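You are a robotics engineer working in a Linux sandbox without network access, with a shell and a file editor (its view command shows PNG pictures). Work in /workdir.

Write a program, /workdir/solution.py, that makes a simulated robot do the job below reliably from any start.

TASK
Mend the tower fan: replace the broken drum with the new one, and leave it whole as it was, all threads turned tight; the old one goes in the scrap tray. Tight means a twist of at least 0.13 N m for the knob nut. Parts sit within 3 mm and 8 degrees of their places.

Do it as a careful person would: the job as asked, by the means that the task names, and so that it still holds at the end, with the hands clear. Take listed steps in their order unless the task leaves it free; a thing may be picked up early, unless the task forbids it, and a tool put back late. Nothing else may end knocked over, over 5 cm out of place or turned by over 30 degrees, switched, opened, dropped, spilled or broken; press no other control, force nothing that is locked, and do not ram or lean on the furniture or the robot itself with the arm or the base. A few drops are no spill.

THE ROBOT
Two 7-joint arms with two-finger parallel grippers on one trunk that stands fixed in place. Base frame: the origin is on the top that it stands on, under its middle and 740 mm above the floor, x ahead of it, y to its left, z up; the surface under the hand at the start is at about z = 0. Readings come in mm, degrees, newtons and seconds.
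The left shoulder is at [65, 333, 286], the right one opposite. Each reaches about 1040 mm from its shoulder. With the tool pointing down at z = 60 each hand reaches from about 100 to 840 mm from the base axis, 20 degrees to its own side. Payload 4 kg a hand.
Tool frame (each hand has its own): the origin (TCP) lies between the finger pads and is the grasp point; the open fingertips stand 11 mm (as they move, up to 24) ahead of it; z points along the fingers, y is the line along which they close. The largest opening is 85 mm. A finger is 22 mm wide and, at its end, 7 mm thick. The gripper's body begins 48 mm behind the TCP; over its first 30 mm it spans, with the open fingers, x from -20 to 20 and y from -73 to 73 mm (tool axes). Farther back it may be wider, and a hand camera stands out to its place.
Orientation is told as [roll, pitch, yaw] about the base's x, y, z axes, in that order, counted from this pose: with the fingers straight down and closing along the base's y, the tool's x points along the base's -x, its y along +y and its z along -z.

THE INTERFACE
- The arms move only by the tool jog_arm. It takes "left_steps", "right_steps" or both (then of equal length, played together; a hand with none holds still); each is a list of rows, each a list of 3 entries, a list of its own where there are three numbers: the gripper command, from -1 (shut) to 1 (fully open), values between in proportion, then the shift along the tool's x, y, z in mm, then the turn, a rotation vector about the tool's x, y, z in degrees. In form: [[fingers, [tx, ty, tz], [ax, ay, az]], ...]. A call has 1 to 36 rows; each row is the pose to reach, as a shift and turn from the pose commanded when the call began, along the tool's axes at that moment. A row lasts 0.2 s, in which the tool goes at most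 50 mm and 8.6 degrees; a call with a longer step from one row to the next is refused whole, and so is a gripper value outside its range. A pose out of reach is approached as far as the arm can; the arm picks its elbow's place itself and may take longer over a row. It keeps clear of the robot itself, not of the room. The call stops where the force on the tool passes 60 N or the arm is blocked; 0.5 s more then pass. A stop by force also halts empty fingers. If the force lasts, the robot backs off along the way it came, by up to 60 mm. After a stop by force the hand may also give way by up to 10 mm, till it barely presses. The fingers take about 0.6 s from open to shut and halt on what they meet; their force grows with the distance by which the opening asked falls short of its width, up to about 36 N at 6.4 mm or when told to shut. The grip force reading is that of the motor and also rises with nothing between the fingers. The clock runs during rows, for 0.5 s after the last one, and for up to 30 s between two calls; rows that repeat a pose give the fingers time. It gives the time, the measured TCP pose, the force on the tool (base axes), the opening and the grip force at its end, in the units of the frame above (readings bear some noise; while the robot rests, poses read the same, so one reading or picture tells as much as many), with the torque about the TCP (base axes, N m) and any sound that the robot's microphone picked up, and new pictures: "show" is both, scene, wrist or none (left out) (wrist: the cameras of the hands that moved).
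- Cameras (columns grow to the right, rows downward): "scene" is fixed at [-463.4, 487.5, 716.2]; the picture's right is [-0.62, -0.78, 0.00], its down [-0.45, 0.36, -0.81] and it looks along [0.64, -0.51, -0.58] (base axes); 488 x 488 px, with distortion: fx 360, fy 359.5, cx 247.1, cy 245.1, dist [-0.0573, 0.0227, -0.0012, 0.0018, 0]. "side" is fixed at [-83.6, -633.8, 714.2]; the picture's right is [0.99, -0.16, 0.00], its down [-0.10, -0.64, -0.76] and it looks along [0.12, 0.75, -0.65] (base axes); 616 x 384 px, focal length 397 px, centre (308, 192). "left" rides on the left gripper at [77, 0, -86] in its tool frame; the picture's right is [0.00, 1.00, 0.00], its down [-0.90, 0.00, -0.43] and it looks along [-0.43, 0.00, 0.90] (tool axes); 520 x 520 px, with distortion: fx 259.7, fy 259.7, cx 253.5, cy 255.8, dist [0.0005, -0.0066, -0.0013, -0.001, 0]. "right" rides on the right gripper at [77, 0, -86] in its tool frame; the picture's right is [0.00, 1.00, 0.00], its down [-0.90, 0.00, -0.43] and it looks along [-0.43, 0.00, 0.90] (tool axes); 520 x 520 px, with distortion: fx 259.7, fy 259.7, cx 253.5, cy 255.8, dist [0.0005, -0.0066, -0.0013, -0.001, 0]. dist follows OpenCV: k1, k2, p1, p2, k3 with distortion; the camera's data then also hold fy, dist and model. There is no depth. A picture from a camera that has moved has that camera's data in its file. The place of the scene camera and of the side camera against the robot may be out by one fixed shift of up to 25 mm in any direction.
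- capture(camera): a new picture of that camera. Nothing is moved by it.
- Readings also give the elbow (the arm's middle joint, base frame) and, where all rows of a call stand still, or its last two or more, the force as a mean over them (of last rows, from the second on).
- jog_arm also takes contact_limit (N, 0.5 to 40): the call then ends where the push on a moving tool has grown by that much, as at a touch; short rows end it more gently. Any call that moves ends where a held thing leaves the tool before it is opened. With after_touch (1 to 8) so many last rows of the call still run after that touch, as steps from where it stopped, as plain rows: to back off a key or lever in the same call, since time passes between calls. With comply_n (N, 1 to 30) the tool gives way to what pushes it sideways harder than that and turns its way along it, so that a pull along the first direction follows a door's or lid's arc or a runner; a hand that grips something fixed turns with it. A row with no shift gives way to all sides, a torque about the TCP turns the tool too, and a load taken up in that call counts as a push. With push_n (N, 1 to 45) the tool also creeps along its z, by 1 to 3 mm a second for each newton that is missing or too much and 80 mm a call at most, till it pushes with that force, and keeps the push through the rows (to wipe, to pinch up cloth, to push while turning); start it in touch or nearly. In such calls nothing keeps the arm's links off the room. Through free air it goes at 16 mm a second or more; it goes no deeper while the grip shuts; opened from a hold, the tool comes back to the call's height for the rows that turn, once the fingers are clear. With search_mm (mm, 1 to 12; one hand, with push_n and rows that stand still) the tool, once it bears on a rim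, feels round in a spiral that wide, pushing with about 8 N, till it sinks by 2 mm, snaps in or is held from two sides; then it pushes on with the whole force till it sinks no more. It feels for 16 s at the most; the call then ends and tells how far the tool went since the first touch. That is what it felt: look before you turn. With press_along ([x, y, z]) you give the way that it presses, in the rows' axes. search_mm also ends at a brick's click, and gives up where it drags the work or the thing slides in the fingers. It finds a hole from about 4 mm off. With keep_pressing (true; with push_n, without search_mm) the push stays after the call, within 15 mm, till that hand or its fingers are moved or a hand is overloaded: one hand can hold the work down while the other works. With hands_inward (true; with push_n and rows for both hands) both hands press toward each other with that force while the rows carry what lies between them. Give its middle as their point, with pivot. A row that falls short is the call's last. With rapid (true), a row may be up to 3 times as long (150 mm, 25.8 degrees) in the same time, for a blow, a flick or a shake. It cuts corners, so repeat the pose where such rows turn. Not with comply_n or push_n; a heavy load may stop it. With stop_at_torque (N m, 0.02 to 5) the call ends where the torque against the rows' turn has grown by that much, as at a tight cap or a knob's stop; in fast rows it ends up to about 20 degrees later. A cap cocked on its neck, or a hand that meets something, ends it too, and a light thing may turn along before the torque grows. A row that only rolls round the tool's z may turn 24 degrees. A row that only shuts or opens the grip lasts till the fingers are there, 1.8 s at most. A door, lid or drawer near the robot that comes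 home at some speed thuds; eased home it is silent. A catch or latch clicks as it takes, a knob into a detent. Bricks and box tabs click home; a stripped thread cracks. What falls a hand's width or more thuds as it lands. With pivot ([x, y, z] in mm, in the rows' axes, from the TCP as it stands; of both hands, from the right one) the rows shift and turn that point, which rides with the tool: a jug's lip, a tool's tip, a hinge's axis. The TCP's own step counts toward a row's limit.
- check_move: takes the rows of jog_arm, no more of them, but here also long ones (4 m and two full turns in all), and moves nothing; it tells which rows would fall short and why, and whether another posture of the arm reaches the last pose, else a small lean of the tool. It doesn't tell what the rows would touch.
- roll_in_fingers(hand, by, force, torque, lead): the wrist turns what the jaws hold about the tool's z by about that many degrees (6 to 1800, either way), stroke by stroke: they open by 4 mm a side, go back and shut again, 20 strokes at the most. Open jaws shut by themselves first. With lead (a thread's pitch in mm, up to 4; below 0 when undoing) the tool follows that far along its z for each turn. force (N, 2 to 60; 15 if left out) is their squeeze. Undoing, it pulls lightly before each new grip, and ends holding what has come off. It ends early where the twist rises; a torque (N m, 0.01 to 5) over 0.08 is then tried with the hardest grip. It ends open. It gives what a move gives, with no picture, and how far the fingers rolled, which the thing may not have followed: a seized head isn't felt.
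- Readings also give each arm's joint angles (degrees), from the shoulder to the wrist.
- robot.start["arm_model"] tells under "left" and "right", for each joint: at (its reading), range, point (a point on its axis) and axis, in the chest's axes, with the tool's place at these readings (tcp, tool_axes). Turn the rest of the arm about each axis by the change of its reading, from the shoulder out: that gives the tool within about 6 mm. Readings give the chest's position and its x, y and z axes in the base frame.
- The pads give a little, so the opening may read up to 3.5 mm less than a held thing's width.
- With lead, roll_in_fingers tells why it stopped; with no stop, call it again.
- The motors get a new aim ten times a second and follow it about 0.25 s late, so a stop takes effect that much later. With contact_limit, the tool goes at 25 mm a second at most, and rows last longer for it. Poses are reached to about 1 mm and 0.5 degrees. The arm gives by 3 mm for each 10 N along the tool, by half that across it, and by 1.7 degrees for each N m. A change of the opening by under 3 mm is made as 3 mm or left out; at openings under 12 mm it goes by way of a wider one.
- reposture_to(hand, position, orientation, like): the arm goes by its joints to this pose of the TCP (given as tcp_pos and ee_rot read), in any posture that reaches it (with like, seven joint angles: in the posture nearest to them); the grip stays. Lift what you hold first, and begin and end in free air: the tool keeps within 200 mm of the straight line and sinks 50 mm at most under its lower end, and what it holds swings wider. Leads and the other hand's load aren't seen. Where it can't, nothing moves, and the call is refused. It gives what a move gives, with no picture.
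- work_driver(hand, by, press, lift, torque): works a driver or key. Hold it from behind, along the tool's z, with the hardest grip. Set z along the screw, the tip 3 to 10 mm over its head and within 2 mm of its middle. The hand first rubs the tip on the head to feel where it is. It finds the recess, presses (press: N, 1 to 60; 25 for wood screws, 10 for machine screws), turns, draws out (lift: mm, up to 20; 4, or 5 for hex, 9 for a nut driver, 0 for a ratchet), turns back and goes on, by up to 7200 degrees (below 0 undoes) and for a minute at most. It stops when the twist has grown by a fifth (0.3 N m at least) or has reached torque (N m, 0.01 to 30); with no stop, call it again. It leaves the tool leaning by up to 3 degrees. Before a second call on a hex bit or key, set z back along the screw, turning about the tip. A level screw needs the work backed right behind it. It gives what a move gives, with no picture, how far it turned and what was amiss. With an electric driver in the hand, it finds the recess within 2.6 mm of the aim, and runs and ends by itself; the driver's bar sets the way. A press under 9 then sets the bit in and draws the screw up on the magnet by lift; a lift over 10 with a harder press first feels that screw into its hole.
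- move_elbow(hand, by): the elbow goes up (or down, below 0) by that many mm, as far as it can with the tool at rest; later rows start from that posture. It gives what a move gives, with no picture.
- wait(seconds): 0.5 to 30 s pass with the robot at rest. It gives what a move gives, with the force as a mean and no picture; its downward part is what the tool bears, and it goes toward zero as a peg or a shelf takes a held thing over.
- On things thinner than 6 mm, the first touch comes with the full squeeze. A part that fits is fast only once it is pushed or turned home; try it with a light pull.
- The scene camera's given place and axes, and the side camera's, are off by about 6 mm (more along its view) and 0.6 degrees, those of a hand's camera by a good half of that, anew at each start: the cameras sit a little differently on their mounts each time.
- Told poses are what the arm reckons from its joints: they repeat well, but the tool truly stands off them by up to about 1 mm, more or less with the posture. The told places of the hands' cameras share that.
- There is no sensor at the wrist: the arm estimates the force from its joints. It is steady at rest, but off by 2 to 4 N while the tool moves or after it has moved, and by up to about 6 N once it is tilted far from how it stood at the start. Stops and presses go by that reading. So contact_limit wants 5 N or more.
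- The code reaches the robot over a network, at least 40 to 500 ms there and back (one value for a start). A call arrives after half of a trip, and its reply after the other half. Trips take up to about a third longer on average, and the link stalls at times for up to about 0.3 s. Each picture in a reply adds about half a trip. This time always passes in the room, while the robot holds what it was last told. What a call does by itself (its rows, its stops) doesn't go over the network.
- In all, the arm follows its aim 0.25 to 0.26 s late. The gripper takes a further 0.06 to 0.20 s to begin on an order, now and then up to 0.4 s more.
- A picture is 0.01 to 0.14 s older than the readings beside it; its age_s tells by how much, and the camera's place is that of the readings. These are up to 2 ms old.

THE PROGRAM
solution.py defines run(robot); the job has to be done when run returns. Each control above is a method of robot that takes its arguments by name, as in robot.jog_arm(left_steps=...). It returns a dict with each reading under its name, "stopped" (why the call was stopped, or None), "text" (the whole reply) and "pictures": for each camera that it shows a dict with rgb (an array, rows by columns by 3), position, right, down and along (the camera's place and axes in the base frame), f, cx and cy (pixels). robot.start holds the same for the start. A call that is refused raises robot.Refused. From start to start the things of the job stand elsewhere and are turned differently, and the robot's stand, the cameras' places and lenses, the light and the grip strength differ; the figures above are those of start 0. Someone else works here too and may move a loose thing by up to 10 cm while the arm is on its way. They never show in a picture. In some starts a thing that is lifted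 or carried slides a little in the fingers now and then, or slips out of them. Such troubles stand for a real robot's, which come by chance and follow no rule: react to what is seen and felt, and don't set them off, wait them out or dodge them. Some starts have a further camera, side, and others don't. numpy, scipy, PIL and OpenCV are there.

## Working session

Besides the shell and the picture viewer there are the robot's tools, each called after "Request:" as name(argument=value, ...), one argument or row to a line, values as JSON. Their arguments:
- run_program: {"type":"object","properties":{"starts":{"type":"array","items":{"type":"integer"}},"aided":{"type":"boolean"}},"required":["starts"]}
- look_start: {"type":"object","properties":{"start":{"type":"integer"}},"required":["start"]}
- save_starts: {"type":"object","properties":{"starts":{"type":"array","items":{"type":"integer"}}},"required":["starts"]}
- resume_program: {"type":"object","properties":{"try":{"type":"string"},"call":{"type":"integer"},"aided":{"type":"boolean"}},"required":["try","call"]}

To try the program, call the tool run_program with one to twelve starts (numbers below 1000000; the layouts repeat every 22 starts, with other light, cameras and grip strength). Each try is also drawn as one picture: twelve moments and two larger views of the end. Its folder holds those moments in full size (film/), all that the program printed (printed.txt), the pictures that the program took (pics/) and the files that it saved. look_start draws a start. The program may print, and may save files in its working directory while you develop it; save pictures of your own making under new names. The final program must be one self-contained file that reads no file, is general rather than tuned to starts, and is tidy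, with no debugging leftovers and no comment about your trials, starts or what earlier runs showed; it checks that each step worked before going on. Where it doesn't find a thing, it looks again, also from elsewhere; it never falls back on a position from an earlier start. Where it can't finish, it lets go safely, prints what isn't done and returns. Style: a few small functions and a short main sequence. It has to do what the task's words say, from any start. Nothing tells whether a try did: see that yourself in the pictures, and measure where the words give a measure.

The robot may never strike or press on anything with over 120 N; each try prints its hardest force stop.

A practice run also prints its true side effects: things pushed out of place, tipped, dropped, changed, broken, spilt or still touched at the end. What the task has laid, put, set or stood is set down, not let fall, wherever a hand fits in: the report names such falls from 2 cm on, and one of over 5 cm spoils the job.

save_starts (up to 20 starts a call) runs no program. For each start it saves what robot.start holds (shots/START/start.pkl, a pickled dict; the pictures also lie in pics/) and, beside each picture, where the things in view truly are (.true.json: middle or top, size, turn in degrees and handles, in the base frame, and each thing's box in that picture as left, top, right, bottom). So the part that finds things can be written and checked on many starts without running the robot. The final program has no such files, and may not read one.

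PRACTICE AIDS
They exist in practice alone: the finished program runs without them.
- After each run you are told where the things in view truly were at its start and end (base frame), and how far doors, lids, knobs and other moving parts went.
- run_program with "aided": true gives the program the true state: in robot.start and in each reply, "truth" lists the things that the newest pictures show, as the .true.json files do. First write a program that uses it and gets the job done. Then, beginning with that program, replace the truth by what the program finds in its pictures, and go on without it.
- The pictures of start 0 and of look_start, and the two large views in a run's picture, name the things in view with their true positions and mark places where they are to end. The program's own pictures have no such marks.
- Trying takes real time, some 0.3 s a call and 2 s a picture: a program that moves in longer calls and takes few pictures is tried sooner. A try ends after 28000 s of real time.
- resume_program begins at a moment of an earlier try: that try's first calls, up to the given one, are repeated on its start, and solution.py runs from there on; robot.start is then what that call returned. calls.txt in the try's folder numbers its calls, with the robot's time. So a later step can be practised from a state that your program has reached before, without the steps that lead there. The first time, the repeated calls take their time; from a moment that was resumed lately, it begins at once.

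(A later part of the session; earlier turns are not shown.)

View /tmp/m0.png

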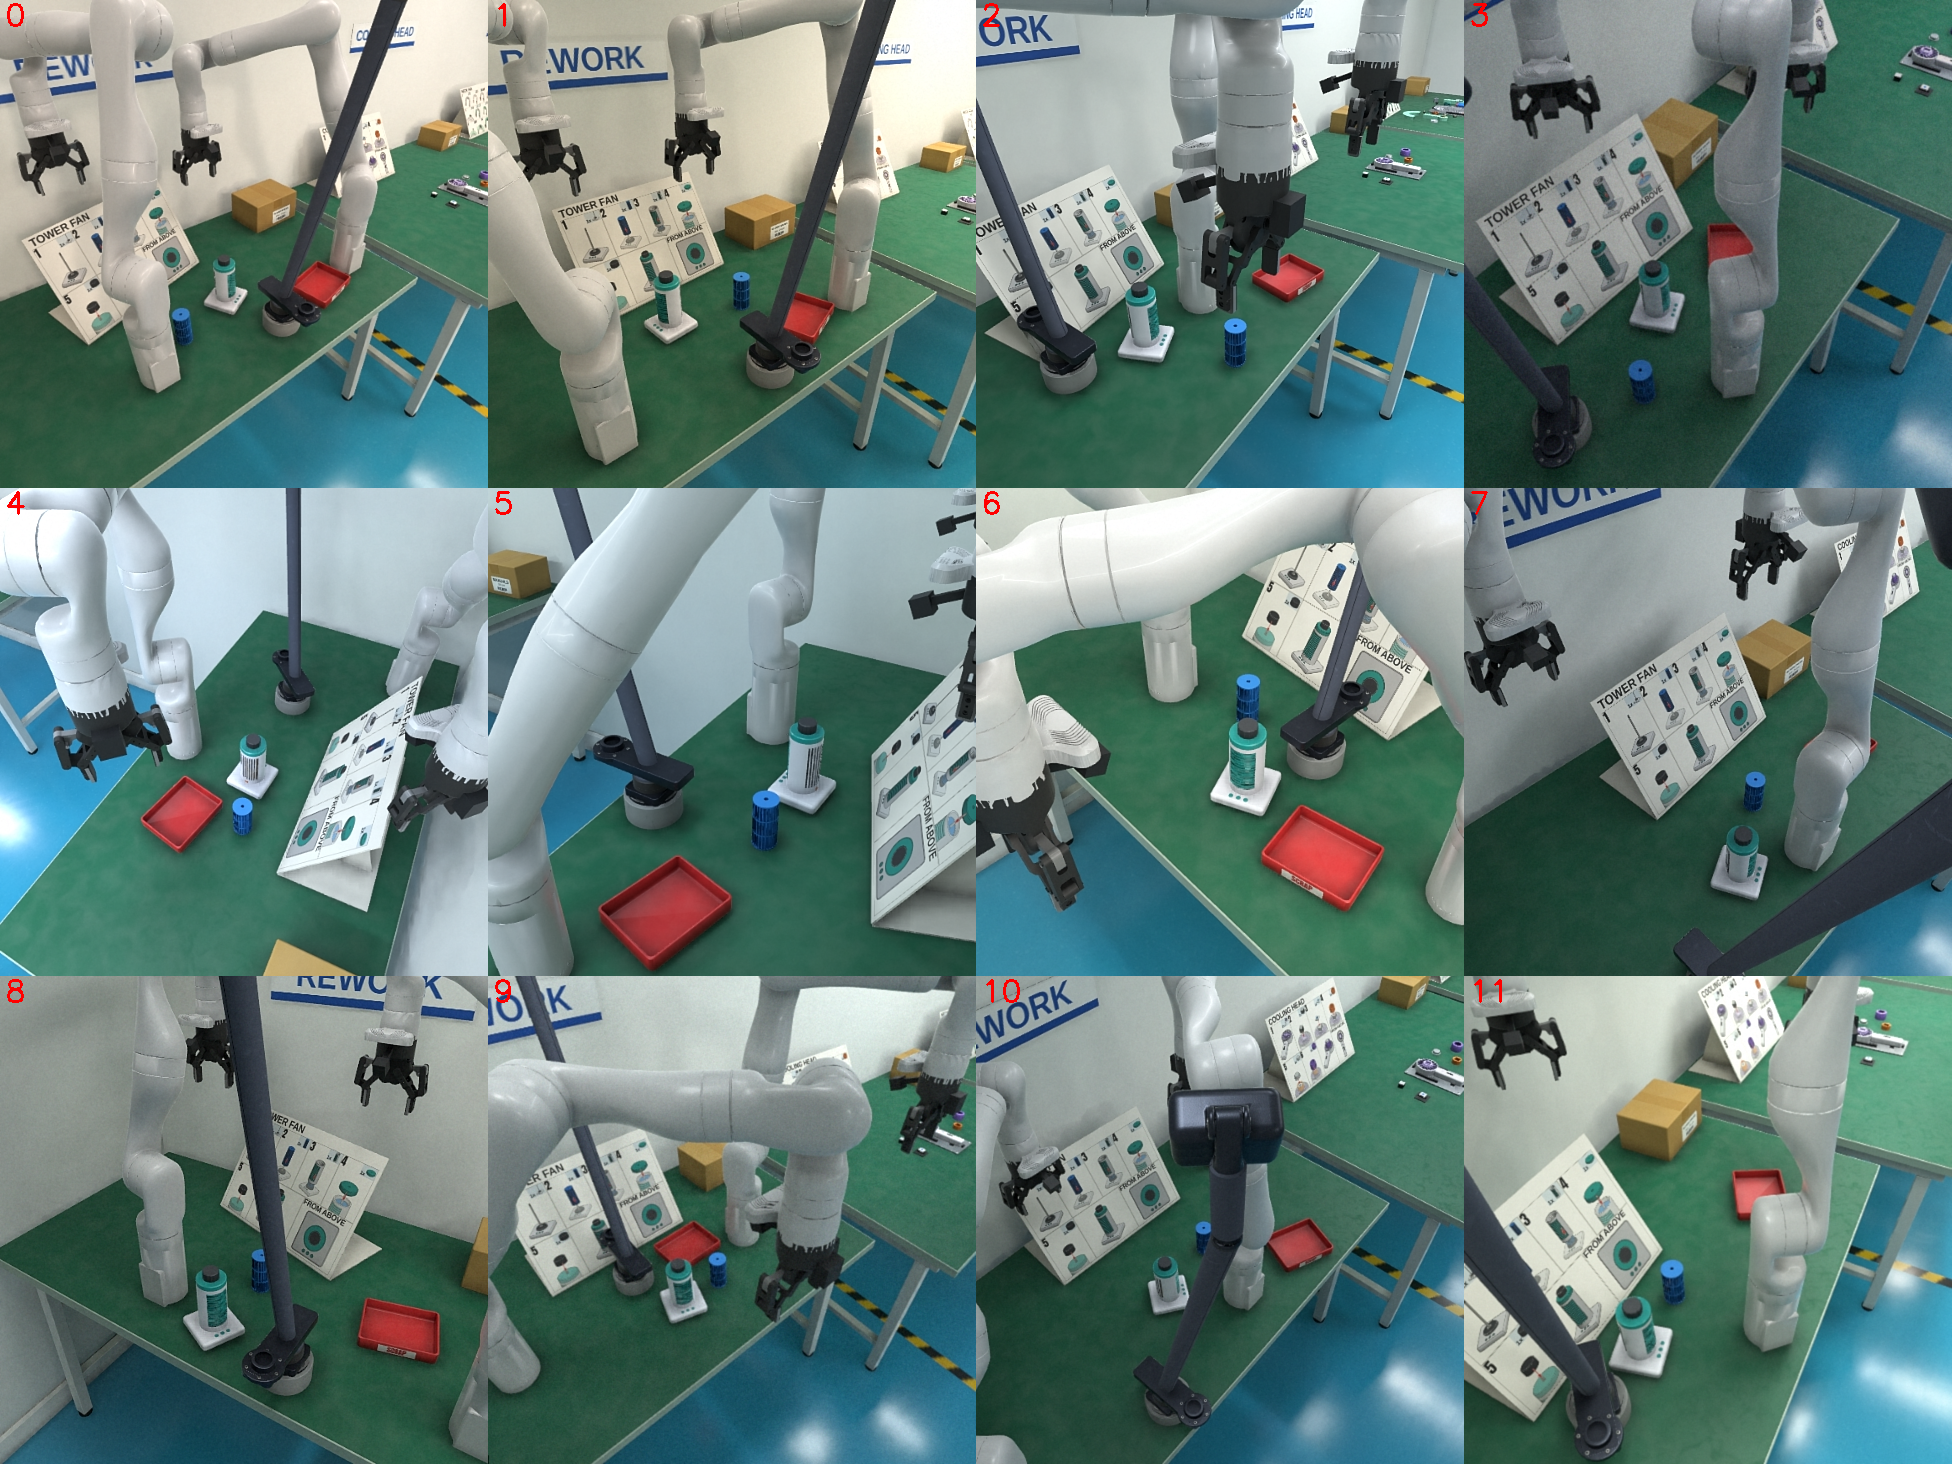

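View /tmp/m1.png

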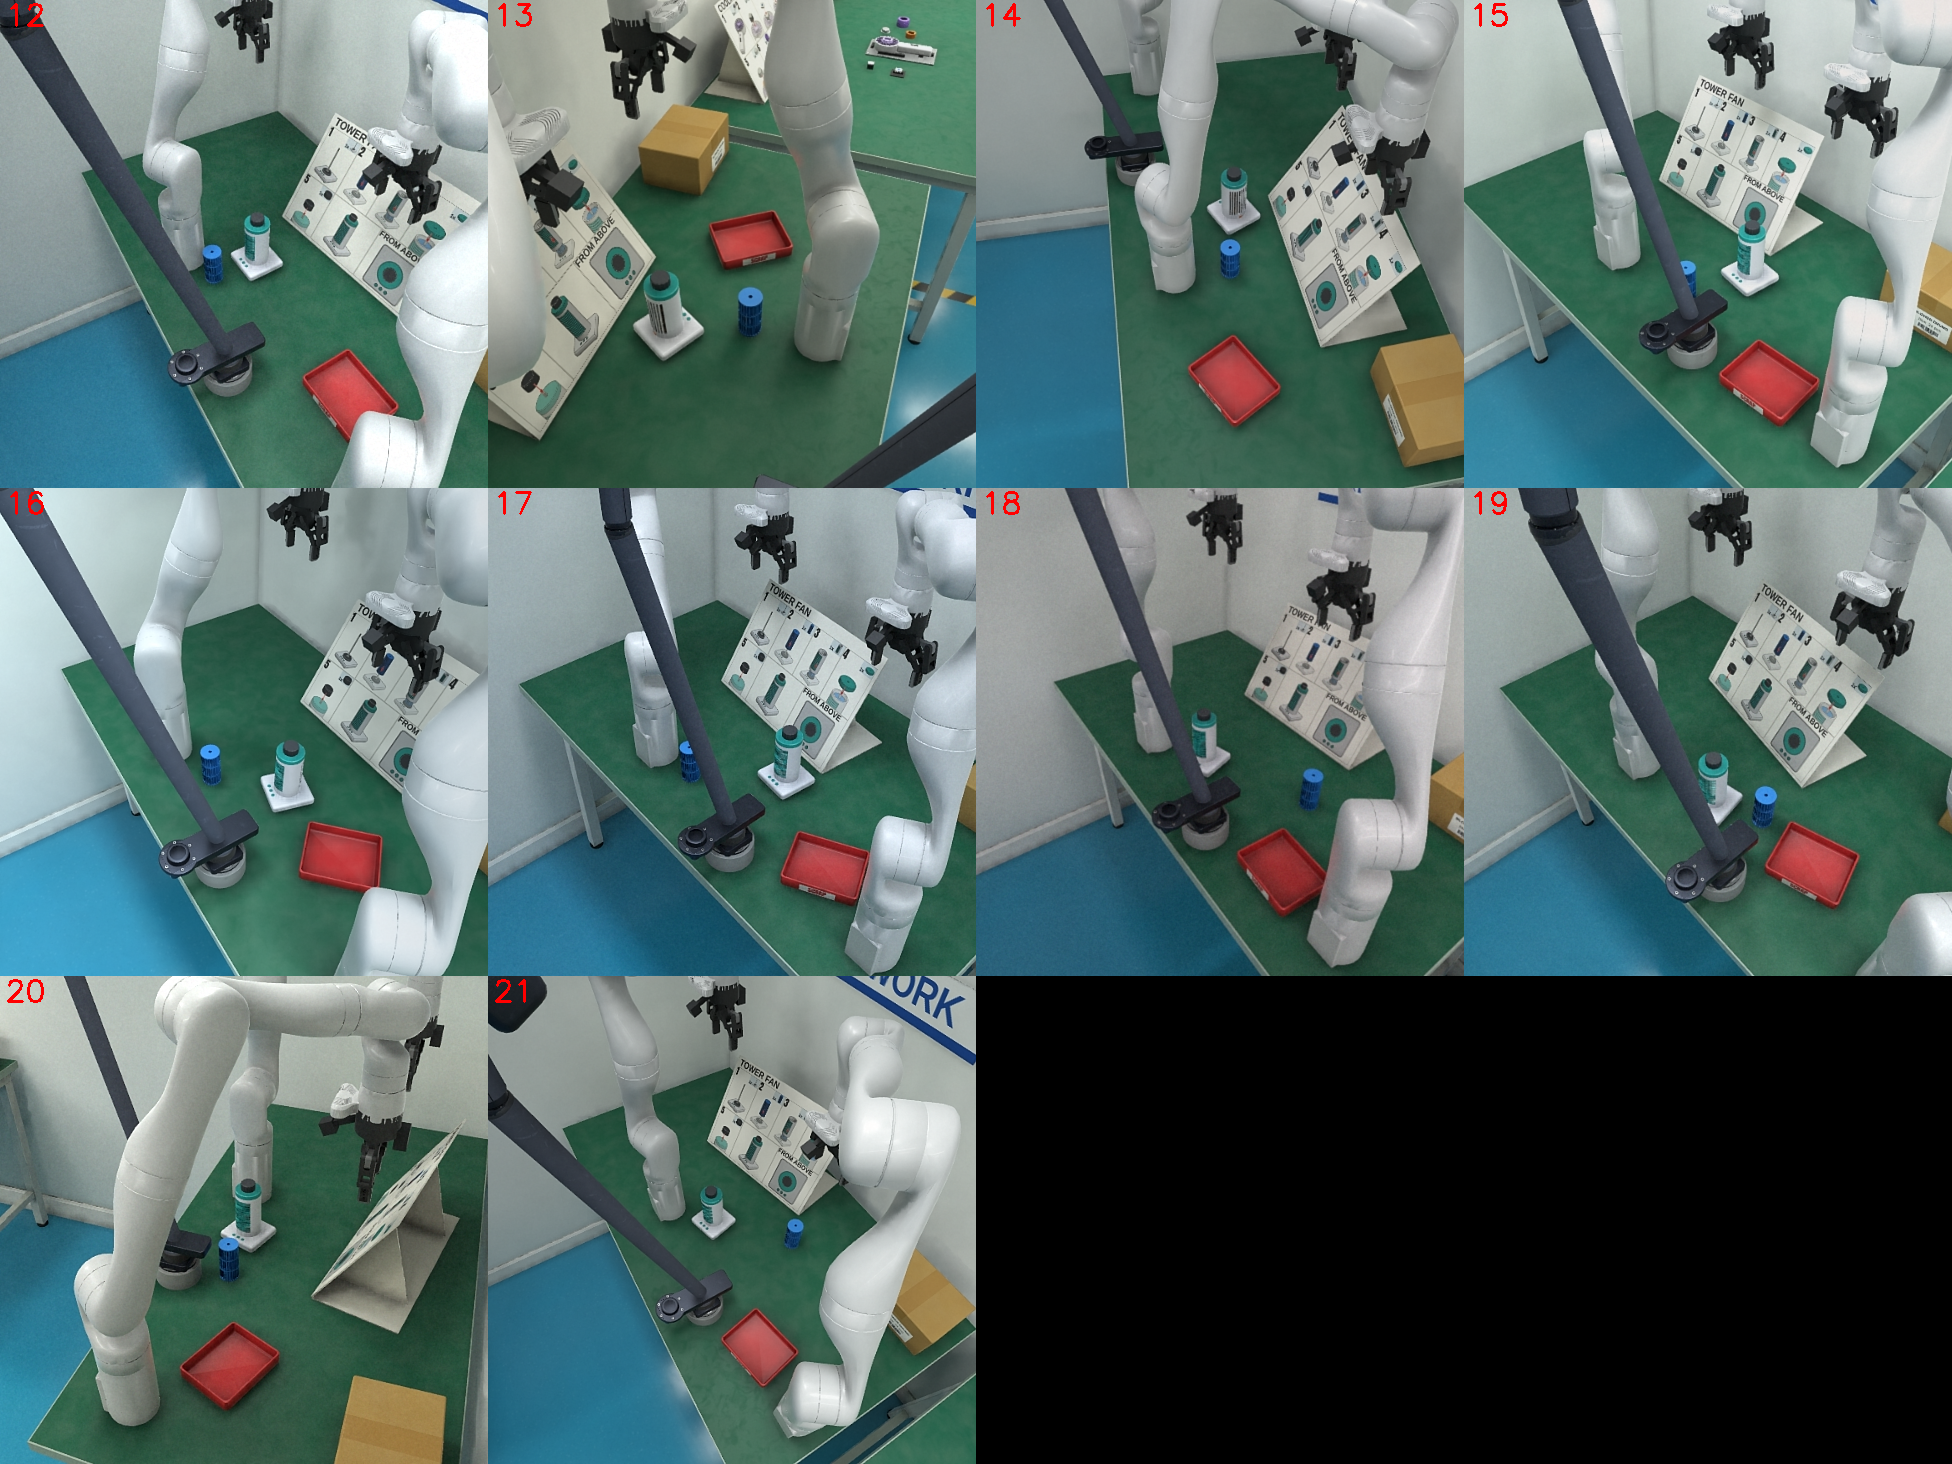

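```bash
cd /workdir; mkdir -p dev; cat > dev/lib0.py <<'E'
import numpy as np, cv2, pickle, json
from scipy.spatial.transform import Rotation as Rot
R0=np.diag([-1.,1.,-1.])
def ori(rpy): return Rot.from_euler('xyz',rpy,degrees=True).as_matrix()@R0
class Bot:
    def __init__(s,robot):
        s.r=robot; s.s=robot.start; s.g={h:(1.0 if s.s[h+'_width']>84 else -1.0) for h in('left','right')}; s.n=0
    def pose(s,h): return np.array(s.s[h+'_tcp_pos']),ori(s.s[h+'_ee_rot'])
    def log(s,h,tag=''):
        r=s.s; print(tag,'t',r['time'],r[h+'_tcp_pos'],r[h+'_ee_rot'],'F',r[h+'_force'],'T',r[h+'_wrist_torque'],'w',r[h+'_width'],r[h+'_gripper_force'],'q',r[h+'_joint angles'],'STOP' if r['stopped'] else '',r['stopped'] or '')
        ex=[l for l in r['text'].split('\n') if not l.startswith(('left_','right_','time','chest'))]
        if ex: print('     ',ex)
    def rows(s,h,p,rpy,g,step=40,astep=8):
        p0,Ra=s.pose(h); R=Ra if rpy is None else ori(rpy)
        d=Ra.T@(np.array(p)-p0); a=Rot.from_matrix(Ra.T@R).as_rotvec(degrees=True)
        n=int(max(1,np.ceil(np.linalg.norm(d)/step),np.ceil(np.linalg.norm(a)/astep)))
        return [[g,(d*i/n).tolist(),(a*i/n).tolist()] for i in range(1,n+1)]
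    def go(s,h,p,rpy=None,g=None,step=40,astep=8,show='none',hold=0,**k):
        if g is not None: s.g[h]=g
        rows=s.rows(h,p,rpy,s.g[h],step,astep); rows+=rows[-1:]*hold
        s.s=s.r.jog_arm(**{h+'_steps':rows},show=show,**k); s.log(h,'go'); return s.s
    def grip(s,h,g):
        s.g[h]=g; s.s=s.r.jog_arm(**{h+'_steps':[[g,[0,0,0],[0,0,0]]]},show='none'); s.log(h,'grip')
    def cap(s,c,tag=''):
        r=s.r.capture(camera=c); s.n+=1
        pickle.dump(r,open(f'cap{s.n:02d}_{c}{tag}.pkl','wb')); return r
    def truth(s): return {t['name']:t for t in s.s['truth']}
E
cat > dev/e1.py <<'E'
def run(robot):
    b=Bot(robot); print(robot.start.keys()); print(robot.start['truth'])
    f=np.array([254.,89.]); d=np.array([217.,-101.])
    h='right'
    b.go('left',[300,480,400],[0,0,0])
    b.go(h,[254,89,300],[0,0,0]); r=b.cap(h); print(r.keys(), r['text'])
    b.go(h,[254,89,190],[0,0,0]); b.cap(h)
    b.go(h,[254,89,190],[0,0,60]); b.cap(h)
    b.go(h,[254,89,190],[0,0,-60]); b.cap(h)
    b.go(h,[254,89,300],[0,0,0]);
    b.go(h,[300,20,300],[0,-15,0]); b.cap(h)
    b.go(h,[217,-101,250],[0,0,0]); b.cap(h)
    b.go(h,[217,-101,130],[0,0,0]); b.cap(h)
    b.go(h,[217,-101,250],[0,0,0])
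    b.go(h,[254,89,250],[0,0,0])
    b.go(h,[254,89,190],[0,0,0])
    b.go(h,[254,89,153],[0,0,0],g=0.3,step=10,contact_limit=8); b.cap(h)
    b.grip(h,-1); b.cap(h)
    b.s=robot.roll_in_fingers(hand=h,by=-360,force=20,lead=-1.5); b.log(h,'roll'); b.cap(h)
E
cat dev/lib0.py dev/e1.py > solution.py
```

```text
(no output)
```

Request:
run_program(
  starts=[1],
  aided=true,
)

```text
start 1: the program ran to its end; ended at 78 s after 25 calls; force stops 0; side effects: none; picture: runs/003_start1/film.png
truly, at the start (base frame, mm): tower fan foot middle [254.0, 89.0, 74.0], turned -174.0 degrees; drum middle [217.0, -101.0, 45.0], turned -71.0 degrees; louvre sleeve middle [254.0, 89.0, 75.0], turned -174.0 degrees; top plate middle [254.0, 89.0, 131.0], turned -174.0 degrees; knob nut middle [254.0, 89.0, 147.0], turned -174.0 degrees; broken drum middle [254.0, 89.0, 76.0], turned -174.0 degrees; scrap tray top [74.0, -174.0, 4.0], turned -70.0 degrees; tower fan leaflet middle [487.0, 24.0, 133.0], turned -84.0 degrees; scrap tray middle [74.0, -174.0, 14.0], turned -70.0 degrees
truly, at the end (base frame, mm): tower fan foot middle [256.0, 91.0, 74.0], turned -160.0 degrees; drum middle [217.0, -101.0, 45.0], turned -71.0 degrees; louvre sleeve middle [256.0, 91.0, 75.0], turned -160.0 degrees; top plate middle [255.0, 91.0, 131.0], turned -159.0 degrees; knob nut middle [256.0, 91.0, 148.0], turned -172.0 degrees; broken drum middle [255.0, 91.0, 76.0], turned -160.0 degrees; scrap tray top [74.0, -174.0, 4.0], turned -70.0 degrees; tower fan leaflet middle [487.0, 24.0, 133.0], turned -84.0 degrees; scrap tray middle [74.0, -174.0, 14.0], turned -70.0 degrees
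 0.0] F [-0.7, 0.1, -0.6] T [0.01, -0.08, 0.05] w 85.2 0.0 q [53.2, 22.4, -17.7, 80.7, 6.8, 77.7, 108.9]  
      ["right joints allow a turn about the tool's z of: [330.0, -110.0]"]
go t 16.0 [300.7, 19.7, 299.5] [-0.1, -14.9, 0.1] F [2.6, 1.6, 0.1] T [-0.27, 0.44, -0.11] w 85.2 0.0 q [52.8, 12.8, -15.4, 95.9, 18.6, 67.2, 105.9]  
      ["right joints allow a turn about the tool's z of: [290.0, -70.0]"]
go t 18.0 [216.3, -100.1, 250.8] [0.0, -0.3, -0.1] F [0.9, 0.1, 0.1] T [-0.09, 0.34, 0.04] w 85.2 0.0 q [41.6, 0.3, -14.2, 117.5, 0.3, 62.1, 124.0]  
      ["right joints allow a turn about the tool's z of: [300.0, -50.0]"]
go t 19.8 [216.4, -101.4, 129.5] [-0.3, 0.5, 0.3] F [0.3, -0.6, -0.2] T [-0.04, 0.11, 0.01] w 85.2 0.1 q [44.8, 14.0, -12.2, 130.8, 4.5, 36.1, 120.1]  
      ["right joints allow a turn about the tool's z of: [360.0, -140.0]"]
go t 21.6 [217.1, -101.7, 249.8] [0.3, -0.5, -0.1] F [2.0, 1.4, -2.5] T [-0.21, 0.44, 0.06] w 85.2 0.1 q [41.6, -0.1, -13.8, 118.0, 0.2, 61.6, 124.4]  
      ["right joints allow a turn about the tool's z of: [300.0, -50.0]"]
go t 23.4 [254.2, 89.9, 248.9] [-0.1, 0.3, -0.1] F [1.7, 0.3, -0.7] T [0.09, 0.41, 0.01] w 85.2 0.1 q [54.5, 24.8, -15.4, 86.7, 6.6, 69.5, 108.9]  
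      ["right joints allow a turn about the tool's z of: [330.0, -120.0]"]
go t 24.5 [254.1, 88.0, 190.1] [0.0, 0.1, -0.2] F [1.7, 0.8, -0.9] T [-0.2, 0.36, 0.18] w 85.2 0.1 q [54.5, 28.1, -15.4, 93.4, 8.2, 59.6, 107.5]  
      ["right joints allow a turn about the tool's z of: [330.0, -120.0]"]
go t 26.9 [253.9, 89.2, 157.9] [-0.1, 0.1, 0.3] F [2.3, 0.3, 1.8] T [0.0, 0.28, 0.03] w 55.2 0.3 q [54.7, 30.8, -15.4, 95.8, 9.5, 54.8, 106.8] STOP stopped in row 4 (right hand): the force on the tool changed by as much as was asked; the commanded pose now lies on the row's line, as far along as the tool got
      ["right joints allow a turn about the tool's z of: [330.0, -120.0]", "stopped in row 4 (right hand): the force on the tool changed by as much as was asked; the commanded pose now lies on the row's line, as far along as the tool got"]
grip t 28.3 [254.4, 89.1, 161.8] [-0.1, 0.0, 0.3] F [1.2, -3.4, 8.3] T [-0.07, 0.41, 0.0] w 31.5 25.9 q [54.7, 30.4, -15.4, 95.6, 9.5, 55.3, 106.8]  
      ["right joints allow a turn about the tool's z of: [330.0, -120.0]"]
roll t 77.4 [255.9, 90.2, 163.2] [0.4, 0.1, -0.6] F [0.4, 0.2, -1.2] T [0.02, 0.15, 0.12] w 47.5 0.0 q [36.8, 36.8, -44.5, 94.8, 28.8, 60.0, 89.3]  
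      ['fingers rolled: -360.0', 'strokes: 5']
```

```bash
cd /workdir; ls runs/003_start1 runs/003_start1/pics | head -80; cut -c1-330 runs/003_start1/printed.txt | head -20; cat runs/003_start1/calls.txt | cut -c1-150
```

```text
runs/003_start1:
calls.txt
cap01_right.pkl
cap02_right.pkl
cap03_right.pkl
cap04_right.pkl
cap05_right.pkl
cap06_right.pkl
cap07_right.pkl
cap08_right.pkl
cap09_right.pkl
cap10_right.pkl
film
film.png
pics
printed.txt
solution.py

runs/003_start1/pics:
000_left.json
000_left.png
000_right.json
000_right.png
000_scene.json
000_scene.png
000_side.json
000_side.png
003_right.json
003_right.png
006_right.json
006_right.png
008_right.json
008_right.png
011_right.json
011_right.png
014_right.json
014_right.png
017_right.json
017_right.png
019_right.json
019_right.png
025_right.json
025_right.png
027_right.json
027_right.png
030_right.json
030_right.png
dict_keys(['stopped', 'text', 'time', 'left_tcp_pos', 'left_ee_rot', 'left_force', 'left_wrist_torque', 'left_width', 'left_gripper_force', 'left_joint angles', 'left_elbow', 'right_tcp_pos', 'right_ee_rot', 'right_force', 'right_wrist_torque', 'right_width', 'right_gripper_force', 'right_joint angles', 'right_elbow', 'chest pos
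[{'name': 'tower fan foot', 'centre': [254.0, 89.0, 74.0], 'size': [96.0, 96.0, 148.0], 'yaw': -174.0, 'tilt': 0, 'foot_top_z': [0.0, 148.0]}, {'name': 'drum', 'centre': [217.0, -101.0, 45.0], 'size': [42.0, 42.0, 90.0], 'yaw': -71.0, 'tilt': 0, 'foot_top_z': [0.0, 90.0]}, {'name': 'louvre sleeve', 'centre': [254.0, 89.0, 75.0],
go t 2.0 [299.7, 480.2, 400.0] [-0.2, -0.2, 0.0] F [0.5, 0.0, -1.6] T [-0.14, -0.02, -0.07] w 85.2 0.1 q [-97.4, 37.7, -119.2, 92.2, 33.5, 105.3, 162.2]  
      ["left joints allow a turn about the tool's z of: [30.0, -360.0]"]
go t 4.0 [253.7, 89.7, 299.8] [-0.1, 0.0, 0.0] F [1.6, 0.3, -0.7] T [0.07, 0.38, -0.01] w 85.2 0.1 q [51.4, 23.3, -20.8, 80.1, 8.3, 78.2, 107.5]  
      ["right joints allow a turn about the tool's z of: [330.0, -110.0]"]
dict_keys(['stopped', 'text', 'taken', 'truth', 'pictures']) taken
go t 5.5 [254.8, 88.3, 190.2] [-0.1, 0.0, 0.0] F [1.0, -0.8, -1.0] T [0.06, 0.36, 0.08] w 85.2 0.0 q [52.5, 28.6, -18.6, 93.1, 10.2, 60.1, 105.9]  
      ["right joints allow a turn about the tool's z of: [330.0, -120.0]"]
go t 8.1 [253.7, 89.0, 189.9] [0.2, -0.1, 60.0] F [2.2, 0.0, -2.4] T [-0.01, 0.33, 0.13] w 85.2 0.1 q [43.0, 31.3, -33.6, 93.0, 18.9, 61.3, 158.1]  
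      ["right joints allow a turn about the tool's z of: [360.0, -60.0]"]
go t 12.2 [254.6, 89.6, 189.9] [0.1, 0.0, -60.1] F [0.6, 0.8, 0.4] T [-0.13, 0.19, 0.01] w 85.2 0.1 q [62.0, 27.3, -4.3, 93.5, 2.3, 59.2, 52.9]  
      ["right joints allow a turn about the tool's z of: [270.0, -180.0]"]
go t 14.7 [253.3, 88.4, 301.1] [0.2, -0.1, 0.0] F [-0.7, 0.1, -0.6] T [0.01, -0.08, 0.05] w 85.2 0.0 q [53.2, 22.4, -17.7, 80.7, 6.8, 77.7, 108.9]  
      ["right joints allow a turn about the tool's z of: [330.0, -110.0]"]
go t 16.0 [300.7, 19.7, 299.5] [-0.1, -14.9, 0.1] F [2.6, 1.6, 0.1] T [-0.27, 0.44, -0.11] w 85.2 0.0 q [52.8, 12.8, -15.4, 95.9, 18.6, 67.2, 105.9]  
      ["right joints allow a turn about the tool's z of: [290.0, -70.0]"]
go t 18.0 [216.3, -100.1, 250.8] [0.0, -0.3, -0.1] F [0.9, 0.1, 0.1] T [-0.09, 0.34, 0.04] w 85.2 0.0 q [41.6, 0.3, -14.2, 117.5, 0.3, 62.1, 124.0]  
      ["right joints allow a turn about the tool's z of: [300.0, -50.0]"]
go t 19.8 [216.4, -101.4, 129.5] [-0.3, 0.5, 0.3] F [0.3, -0.6, -0.2] T [-0.04, 0.11, 0.01] w 85.2 0.1 q [44.8, 14.0, -12.2, 130.8, 4.5, 36.1, 120.1]  
1 2.0 s jog_arm
2 4.0 s jog_arm
3 4.2 s capture
4 5.5 s jog_arm
5 5.7 s capture
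6 8.1 s jog_arm
7 8.2 s capture
8 12.2 s jog_arm
9 12.4 s capture
10 14.7 s jog_arm
11 16.0 s jog_arm
12 16.3 s capture
13 18.0 s jog_arm
14 18.2 s capture
15 19.8 s jog_arm
16 19.9 s capture
17 21.6 s jog_arm
18 23.4 s jog_arm
19 24.5 s jog_arm
20 26.9 s jog_arm
21 27.1 s capture
22 28.3 s jog_arm
23 28.4 s capture
24 77.4 s roll_in_fingers
25 77.6 s capture
```

View /workdir/runs/003_start1/film.png

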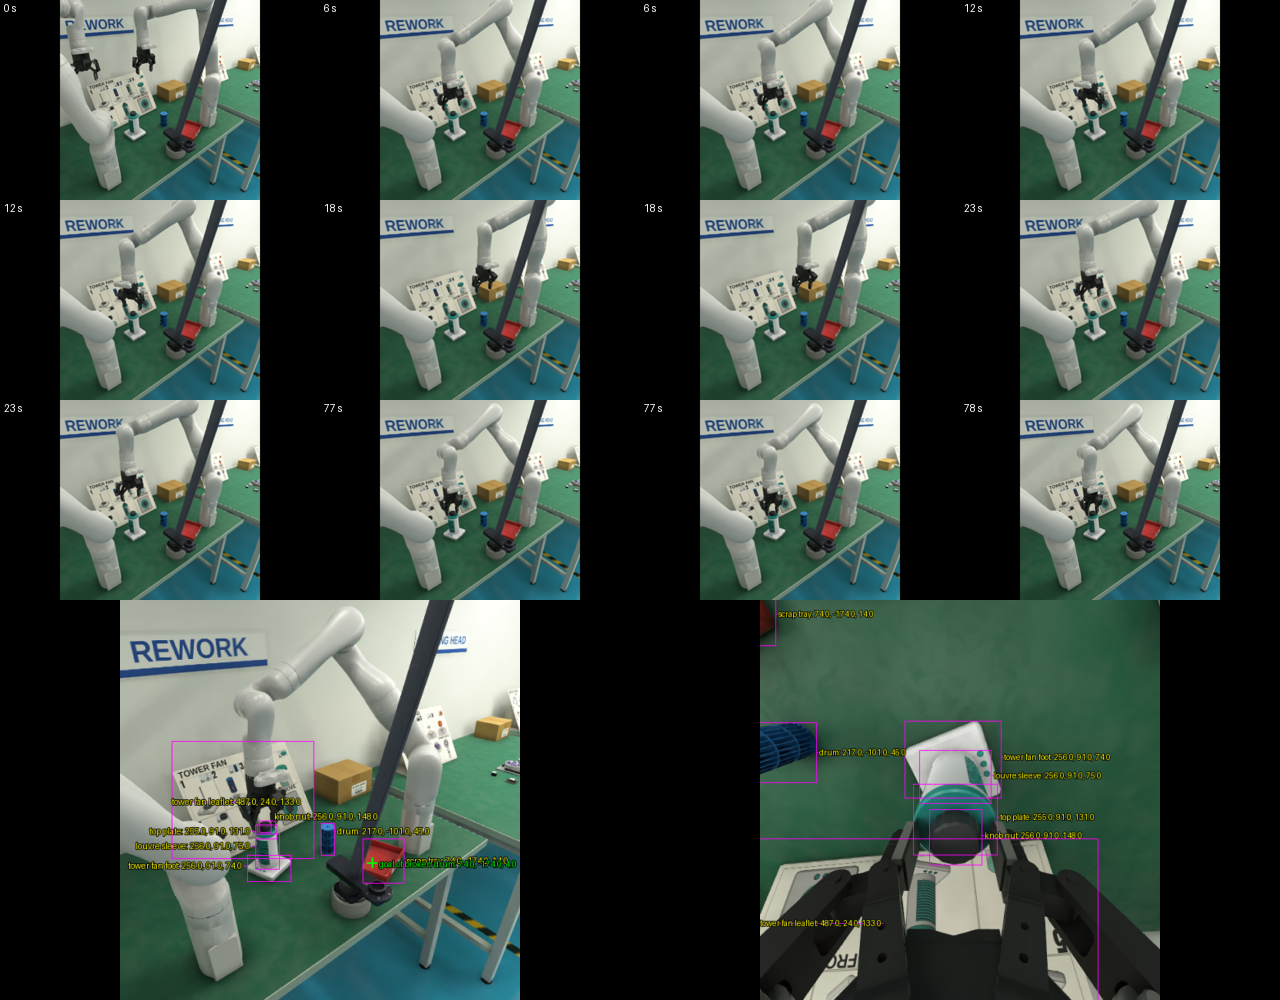

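```bash
cd /workdir; cat > dev/mont.py <<'E'
import sys,cv2,numpy as np
# usage: mont.py out cols scale x0,y0,x1,y1|- files...
out,cols,sc,crop=sys.argv[1],int(sys.argv[2]),float(sys.argv[3]),sys.argv[4]
ims=[]
for f in sys.argv[5:]:
    im=cv2.imread(f)
    if crop!='-':
        a=list(map(int,crop.split(','))); im=im[a[1]:a[3],a[0]:a[2]]
    im=cv2.resize(im,None,fx=sc,fy=sc,interpolation=cv2.INTER_CUBIC if sc>=1 else cv2.INTER_AREA)
    cv2.putText(im,f.split('/')[-1][:-4][-22:],(3,14),0,0.45,(0,255,255),1); ims.append(im)
H=max(i.shape[0] for i in ims);W=max(i.shape[1] for i in ims)
ims=[np.pad(i,((0,H-i.shape[0]),(0,W-i.shape[1]),(0,0))) for i in ims]
while len(ims)%cols: ims.append(ims[0]*0)
cv2.imwrite(out,np.vstack([np.hstack(ims[i:i+cols]) for i in range(0,len(ims),cols)]))
E
P=runs/003_start1/pics; python3 dev/mont.py /tmp/a.png 3 1 - $P/003_right.png $P/006_right.png $P/008_right.png $P/014_right.png $P/017_right.png $P/019_right.png; python3 dev/mont.py /tmp/b.png 3 2.5 150,120,370,380 $P/006_right.png $P/008_right.png $P/011_right.png $P/019_right.png $P/025_right.png $P/027_right.png
```

```text
(no output)
```

View /tmp/a.png

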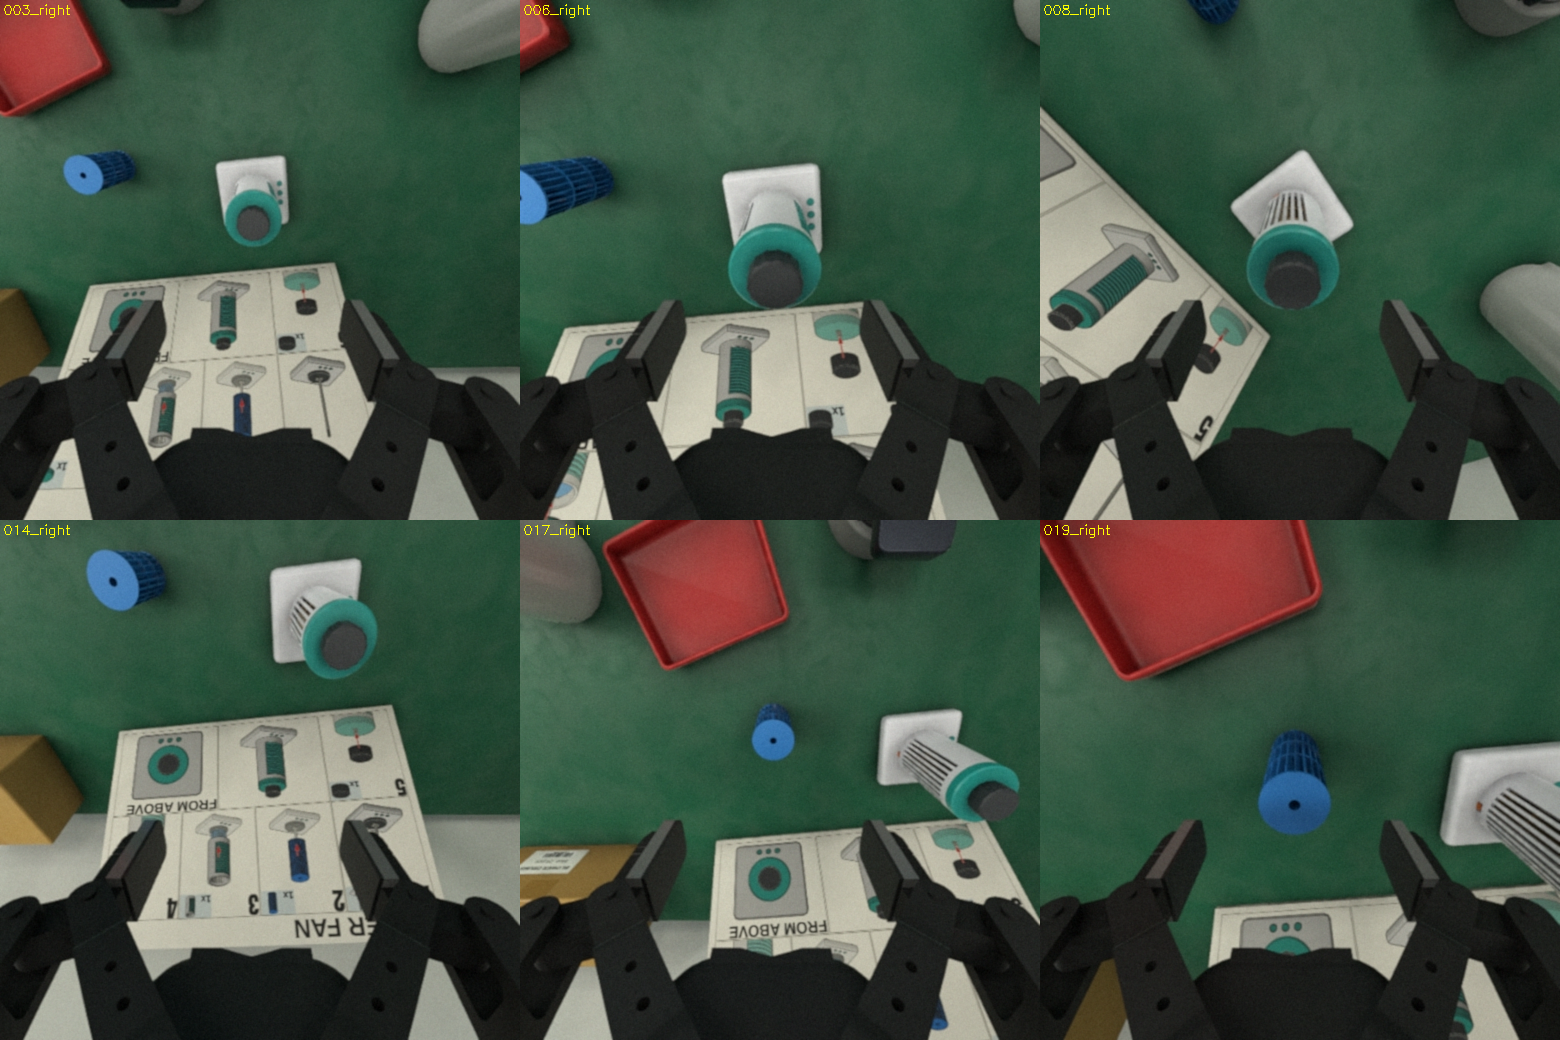

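View /tmp/b.png

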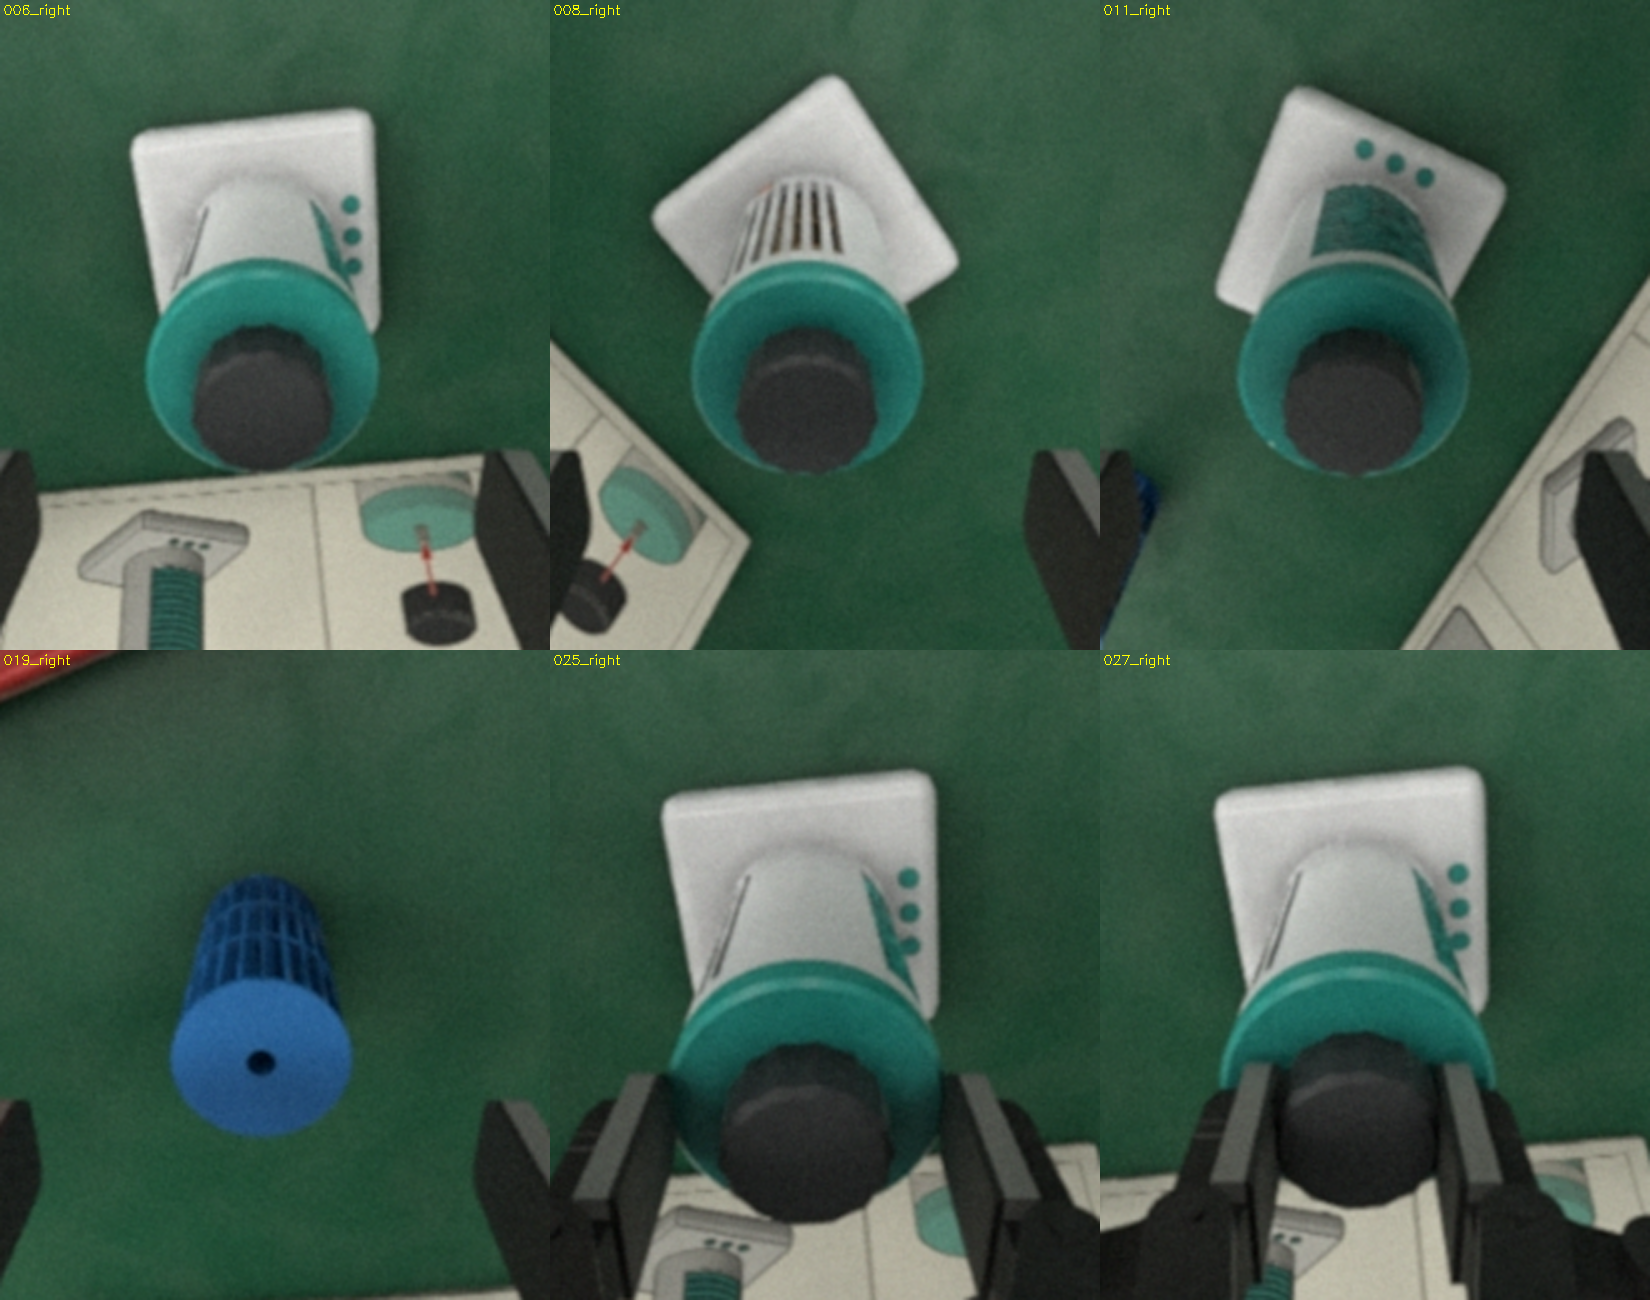

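```bash
cd /workdir; cat > dev/e2.py <<'E'
def tr(b,*names):
    T=b.truth()
    print('   TRUTH',[(n,T[n]['centre'],T[n]['yaw'],T[n]['tilt']) for n in names if n in T])
def run(robot):
    b=Bot(robot); h='right'; b.g[h]=0.1
    c=[256,91]; z=163.5
    for k in range(8):
        b.go(h,c+[z],[0,0,-90],g=0.1,astep=23) if False else None
        spin(b,h,-90 if k==0 else -160,0,0.1)
        b.go(h,c+[z],None)
        b.grip(h,-1)
        spin(b,h,160,0.5,-1)
        r=b.cap(h); b.s['truth']=r['truth']; tr(b,'knob nut','tower fan foot')
        z=b.truth()['knob nut']['foot_top_z'][0]+24.5
        if k==2: break
        b.grip(h,0.1)
def spin(b,h,by,dz,g):
    n=int(np.ceil(abs(by)/20))
    rows=[[g,[0,0,-dz*i/n],[0,0,-by*i/n]] for i in range(1,n+1)]
    b.s=b.r.jog_arm(**{h+'_steps':rows},show='none'); b.log(h,'spin')
E
cat dev/lib0.py dev/e2.py > solution.py
```

```text
(no output)
```

Request:
resume_program(
  try="runs/003_start1",
  call=25,
  aided=true,
)

```text
start 1: the program ran to its end; ended at 103 s after 17 calls; force stops 0; side effects: tw knob is still touched; picture: runs/004_start1/film.png
truly, at the start (base frame, mm): tower fan foot middle [254.0, 89.0, 74.0], turned -174.0 degrees; drum middle [217.0, -101.0, 45.0], turned -71.0 degrees; louvre sleeve middle [254.0, 89.0, 75.0], turned -174.0 degrees; top plate middle [254.0, 89.0, 131.0], turned -174.0 degrees; knob nut middle [254.0, 89.0, 147.0], turned -174.0 degrees; broken drum middle [254.0, 89.0, 76.0], turned -174.0 degrees; scrap tray top [74.0, -174.0, 4.0], turned -70.0 degrees; tower fan leaflet middle [487.0, 24.0, 133.0], turned -84.0 degrees; scrap tray middle [74.0, -174.0, 14.0], turned -70.0 degrees
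truly, at the end (base frame, mm): tower fan foot middle [255.0, 90.0, 75.0], turned -130.0 degrees; drum middle [217.0, -101.0, 45.0], turned -71.0 degrees; louvre sleeve middle [255.0, 90.0, 76.0], turned -130.0 degrees; top plate middle [254.0, 89.0, 132.0], turned -129.0 degrees; knob nut middle [255.0, 88.0, 150.0], turned -52.0 degrees; broken drum middle [254.0, 89.0, 77.0], turned -130.0 degrees; scrap tray top [74.0, -174.0, 4.0], turned -70.0 degrees; tower fan leaflet middle [487.0, 24.0, 133.0], turned -84.0 degrees; scrap tray middle [74.0, -174.0, 14.0], turned -70.0 degrees
, 74.0], -144.0, 0)]
grip t 86.3 [257.1, 90.1, 163.9] [-0.1, -0.5, 69.6] F [0.7, -1.3, -3.1] T [0.23, 0.08, 0.03] w 46.8 0.1 q [24.0, 60.1, -85.6, 94.5, 60.8, 83.6, 133.8]  
      ["right joints allow a turn about the tool's z of: [360.0, -50.0]"]
spin t 88.8 [256.8, 89.7, 164.0] [-0.2, 0.5, -90.7] F [-0.6, -0.2, -1.1] T [-0.08, 0.01, 0.11] w 46.8 0.0 q [82.8, 30.4, 27.4, 96.7, -16.7, 56.6, 39.8]  
      ["right joints allow a turn about the tool's z of: [200.0, -210.0]"]
go t 89.8 [256.5, 91.4, 165.2] [-0.1, 0.4, -90.4] F [-0.9, -0.7, -0.8] T [0.03, 0.03, 0.07] w 46.8 0.0 q [82.8, 30.5, 27.3, 96.3, -16.5, 56.8, 39.8]  
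      ["right joints allow a turn about the tool's z of: [200.0, -210.0]"]
grip t 91.1 [257.7, 90.8, 164.9] [0.1, 0.4, -90.5] F [0.8, 0.2, 0.7] T [-0.11, -0.13, 0.08] w 31.2 26.0 q [82.8, 30.5, 27.3, 96.4, -16.3, 56.7, 39.7]  
      ["right joints allow a turn about the tool's z of: [200.0, -210.0]"]
spin t 93.8 [257.0, 91.6, 164.8] [-0.1, -0.7, 69.3] F [2.3, 0.4, -0.1] T [-0.1, 0.18, 0.04] w 31.2 26.0 q [24.1, 60.0, -85.6, 94.3, 60.8, 83.6, 133.6]  
      ["right joints allow a turn about the tool's z of: [360.0, -50.0]"]
   TRUTH [('knob nut', [258.0, 94.0, 149.0], 148.0, 0), ('tower fan foot', [258.0, 94.0, 74.0], -132.0, 0)]
grip t 95.2 [256.0, 91.5, 165.0] [0.1, -0.2, 69.7] F [0.4, 1.1, -0.7] T [-0.16, 0.2, 0.07] w 46.8 0.1 q [24.4, 60.1, -85.5, 93.9, 60.4, 84.0, 134.1]  
      ["right joints allow a turn about the tool's z of: [360.0, -50.0]"]
spin t 97.7 [255.9, 91.9, 164.7] [-0.1, 0.4, -90.8] F [2.0, -0.8, 0.4] T [0.01, 0.31, 0.01] w 46.8 0.1 q [83.0, 30.6, 27.4, 96.3, -16.6, 56.9, 39.4]  
      ["right joints allow a turn about the tool's z of: [200.0, -210.0]"]
go t 98.6 [256.4, 90.1, 164.5] [0.0, 0.3, -90.5] F [2.0, -0.4, 0.7] T [0.08, 0.39, 0.04] w 46.8 0.1 q [82.9, 30.4, 27.2, 96.6, -16.4, 56.7, 39.7]  
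      ["right joints allow a turn about the tool's z of: [200.0, -210.0]"]
grip t 100.4 [256.8, 90.1, 164.9] [0.2, 0.5, -90.5] F [3.5, 0.5, 0.5] T [0.05, 0.29, 0.04] w 31.5 25.8 q [83.0, 30.3, 27.3, 96.7, -16.2, 56.4, 39.6]  
      ["right joints allow a turn about the tool's z of: [200.0, -210.0]"]
spin t 103.1 [256.3, 91.3, 166.3] [0.3, -0.4, 69.5] F [1.4, 2.8, -0.5] T [-0.25, 0.3, 0.03] w 31.5 25.9 q [24.1, 60.1, -85.8, 94.0, 60.4, 83.9, 134.0]  
      ["right joints allow a turn about the tool's z of: [360.0, -50.0]"]
   TRUTH [('knob nut', [255.0, 88.0, 150.0], -52.0, 1), ('tower fan foot', [255.0, 90.0, 75.0], -130.0, 1)]
```

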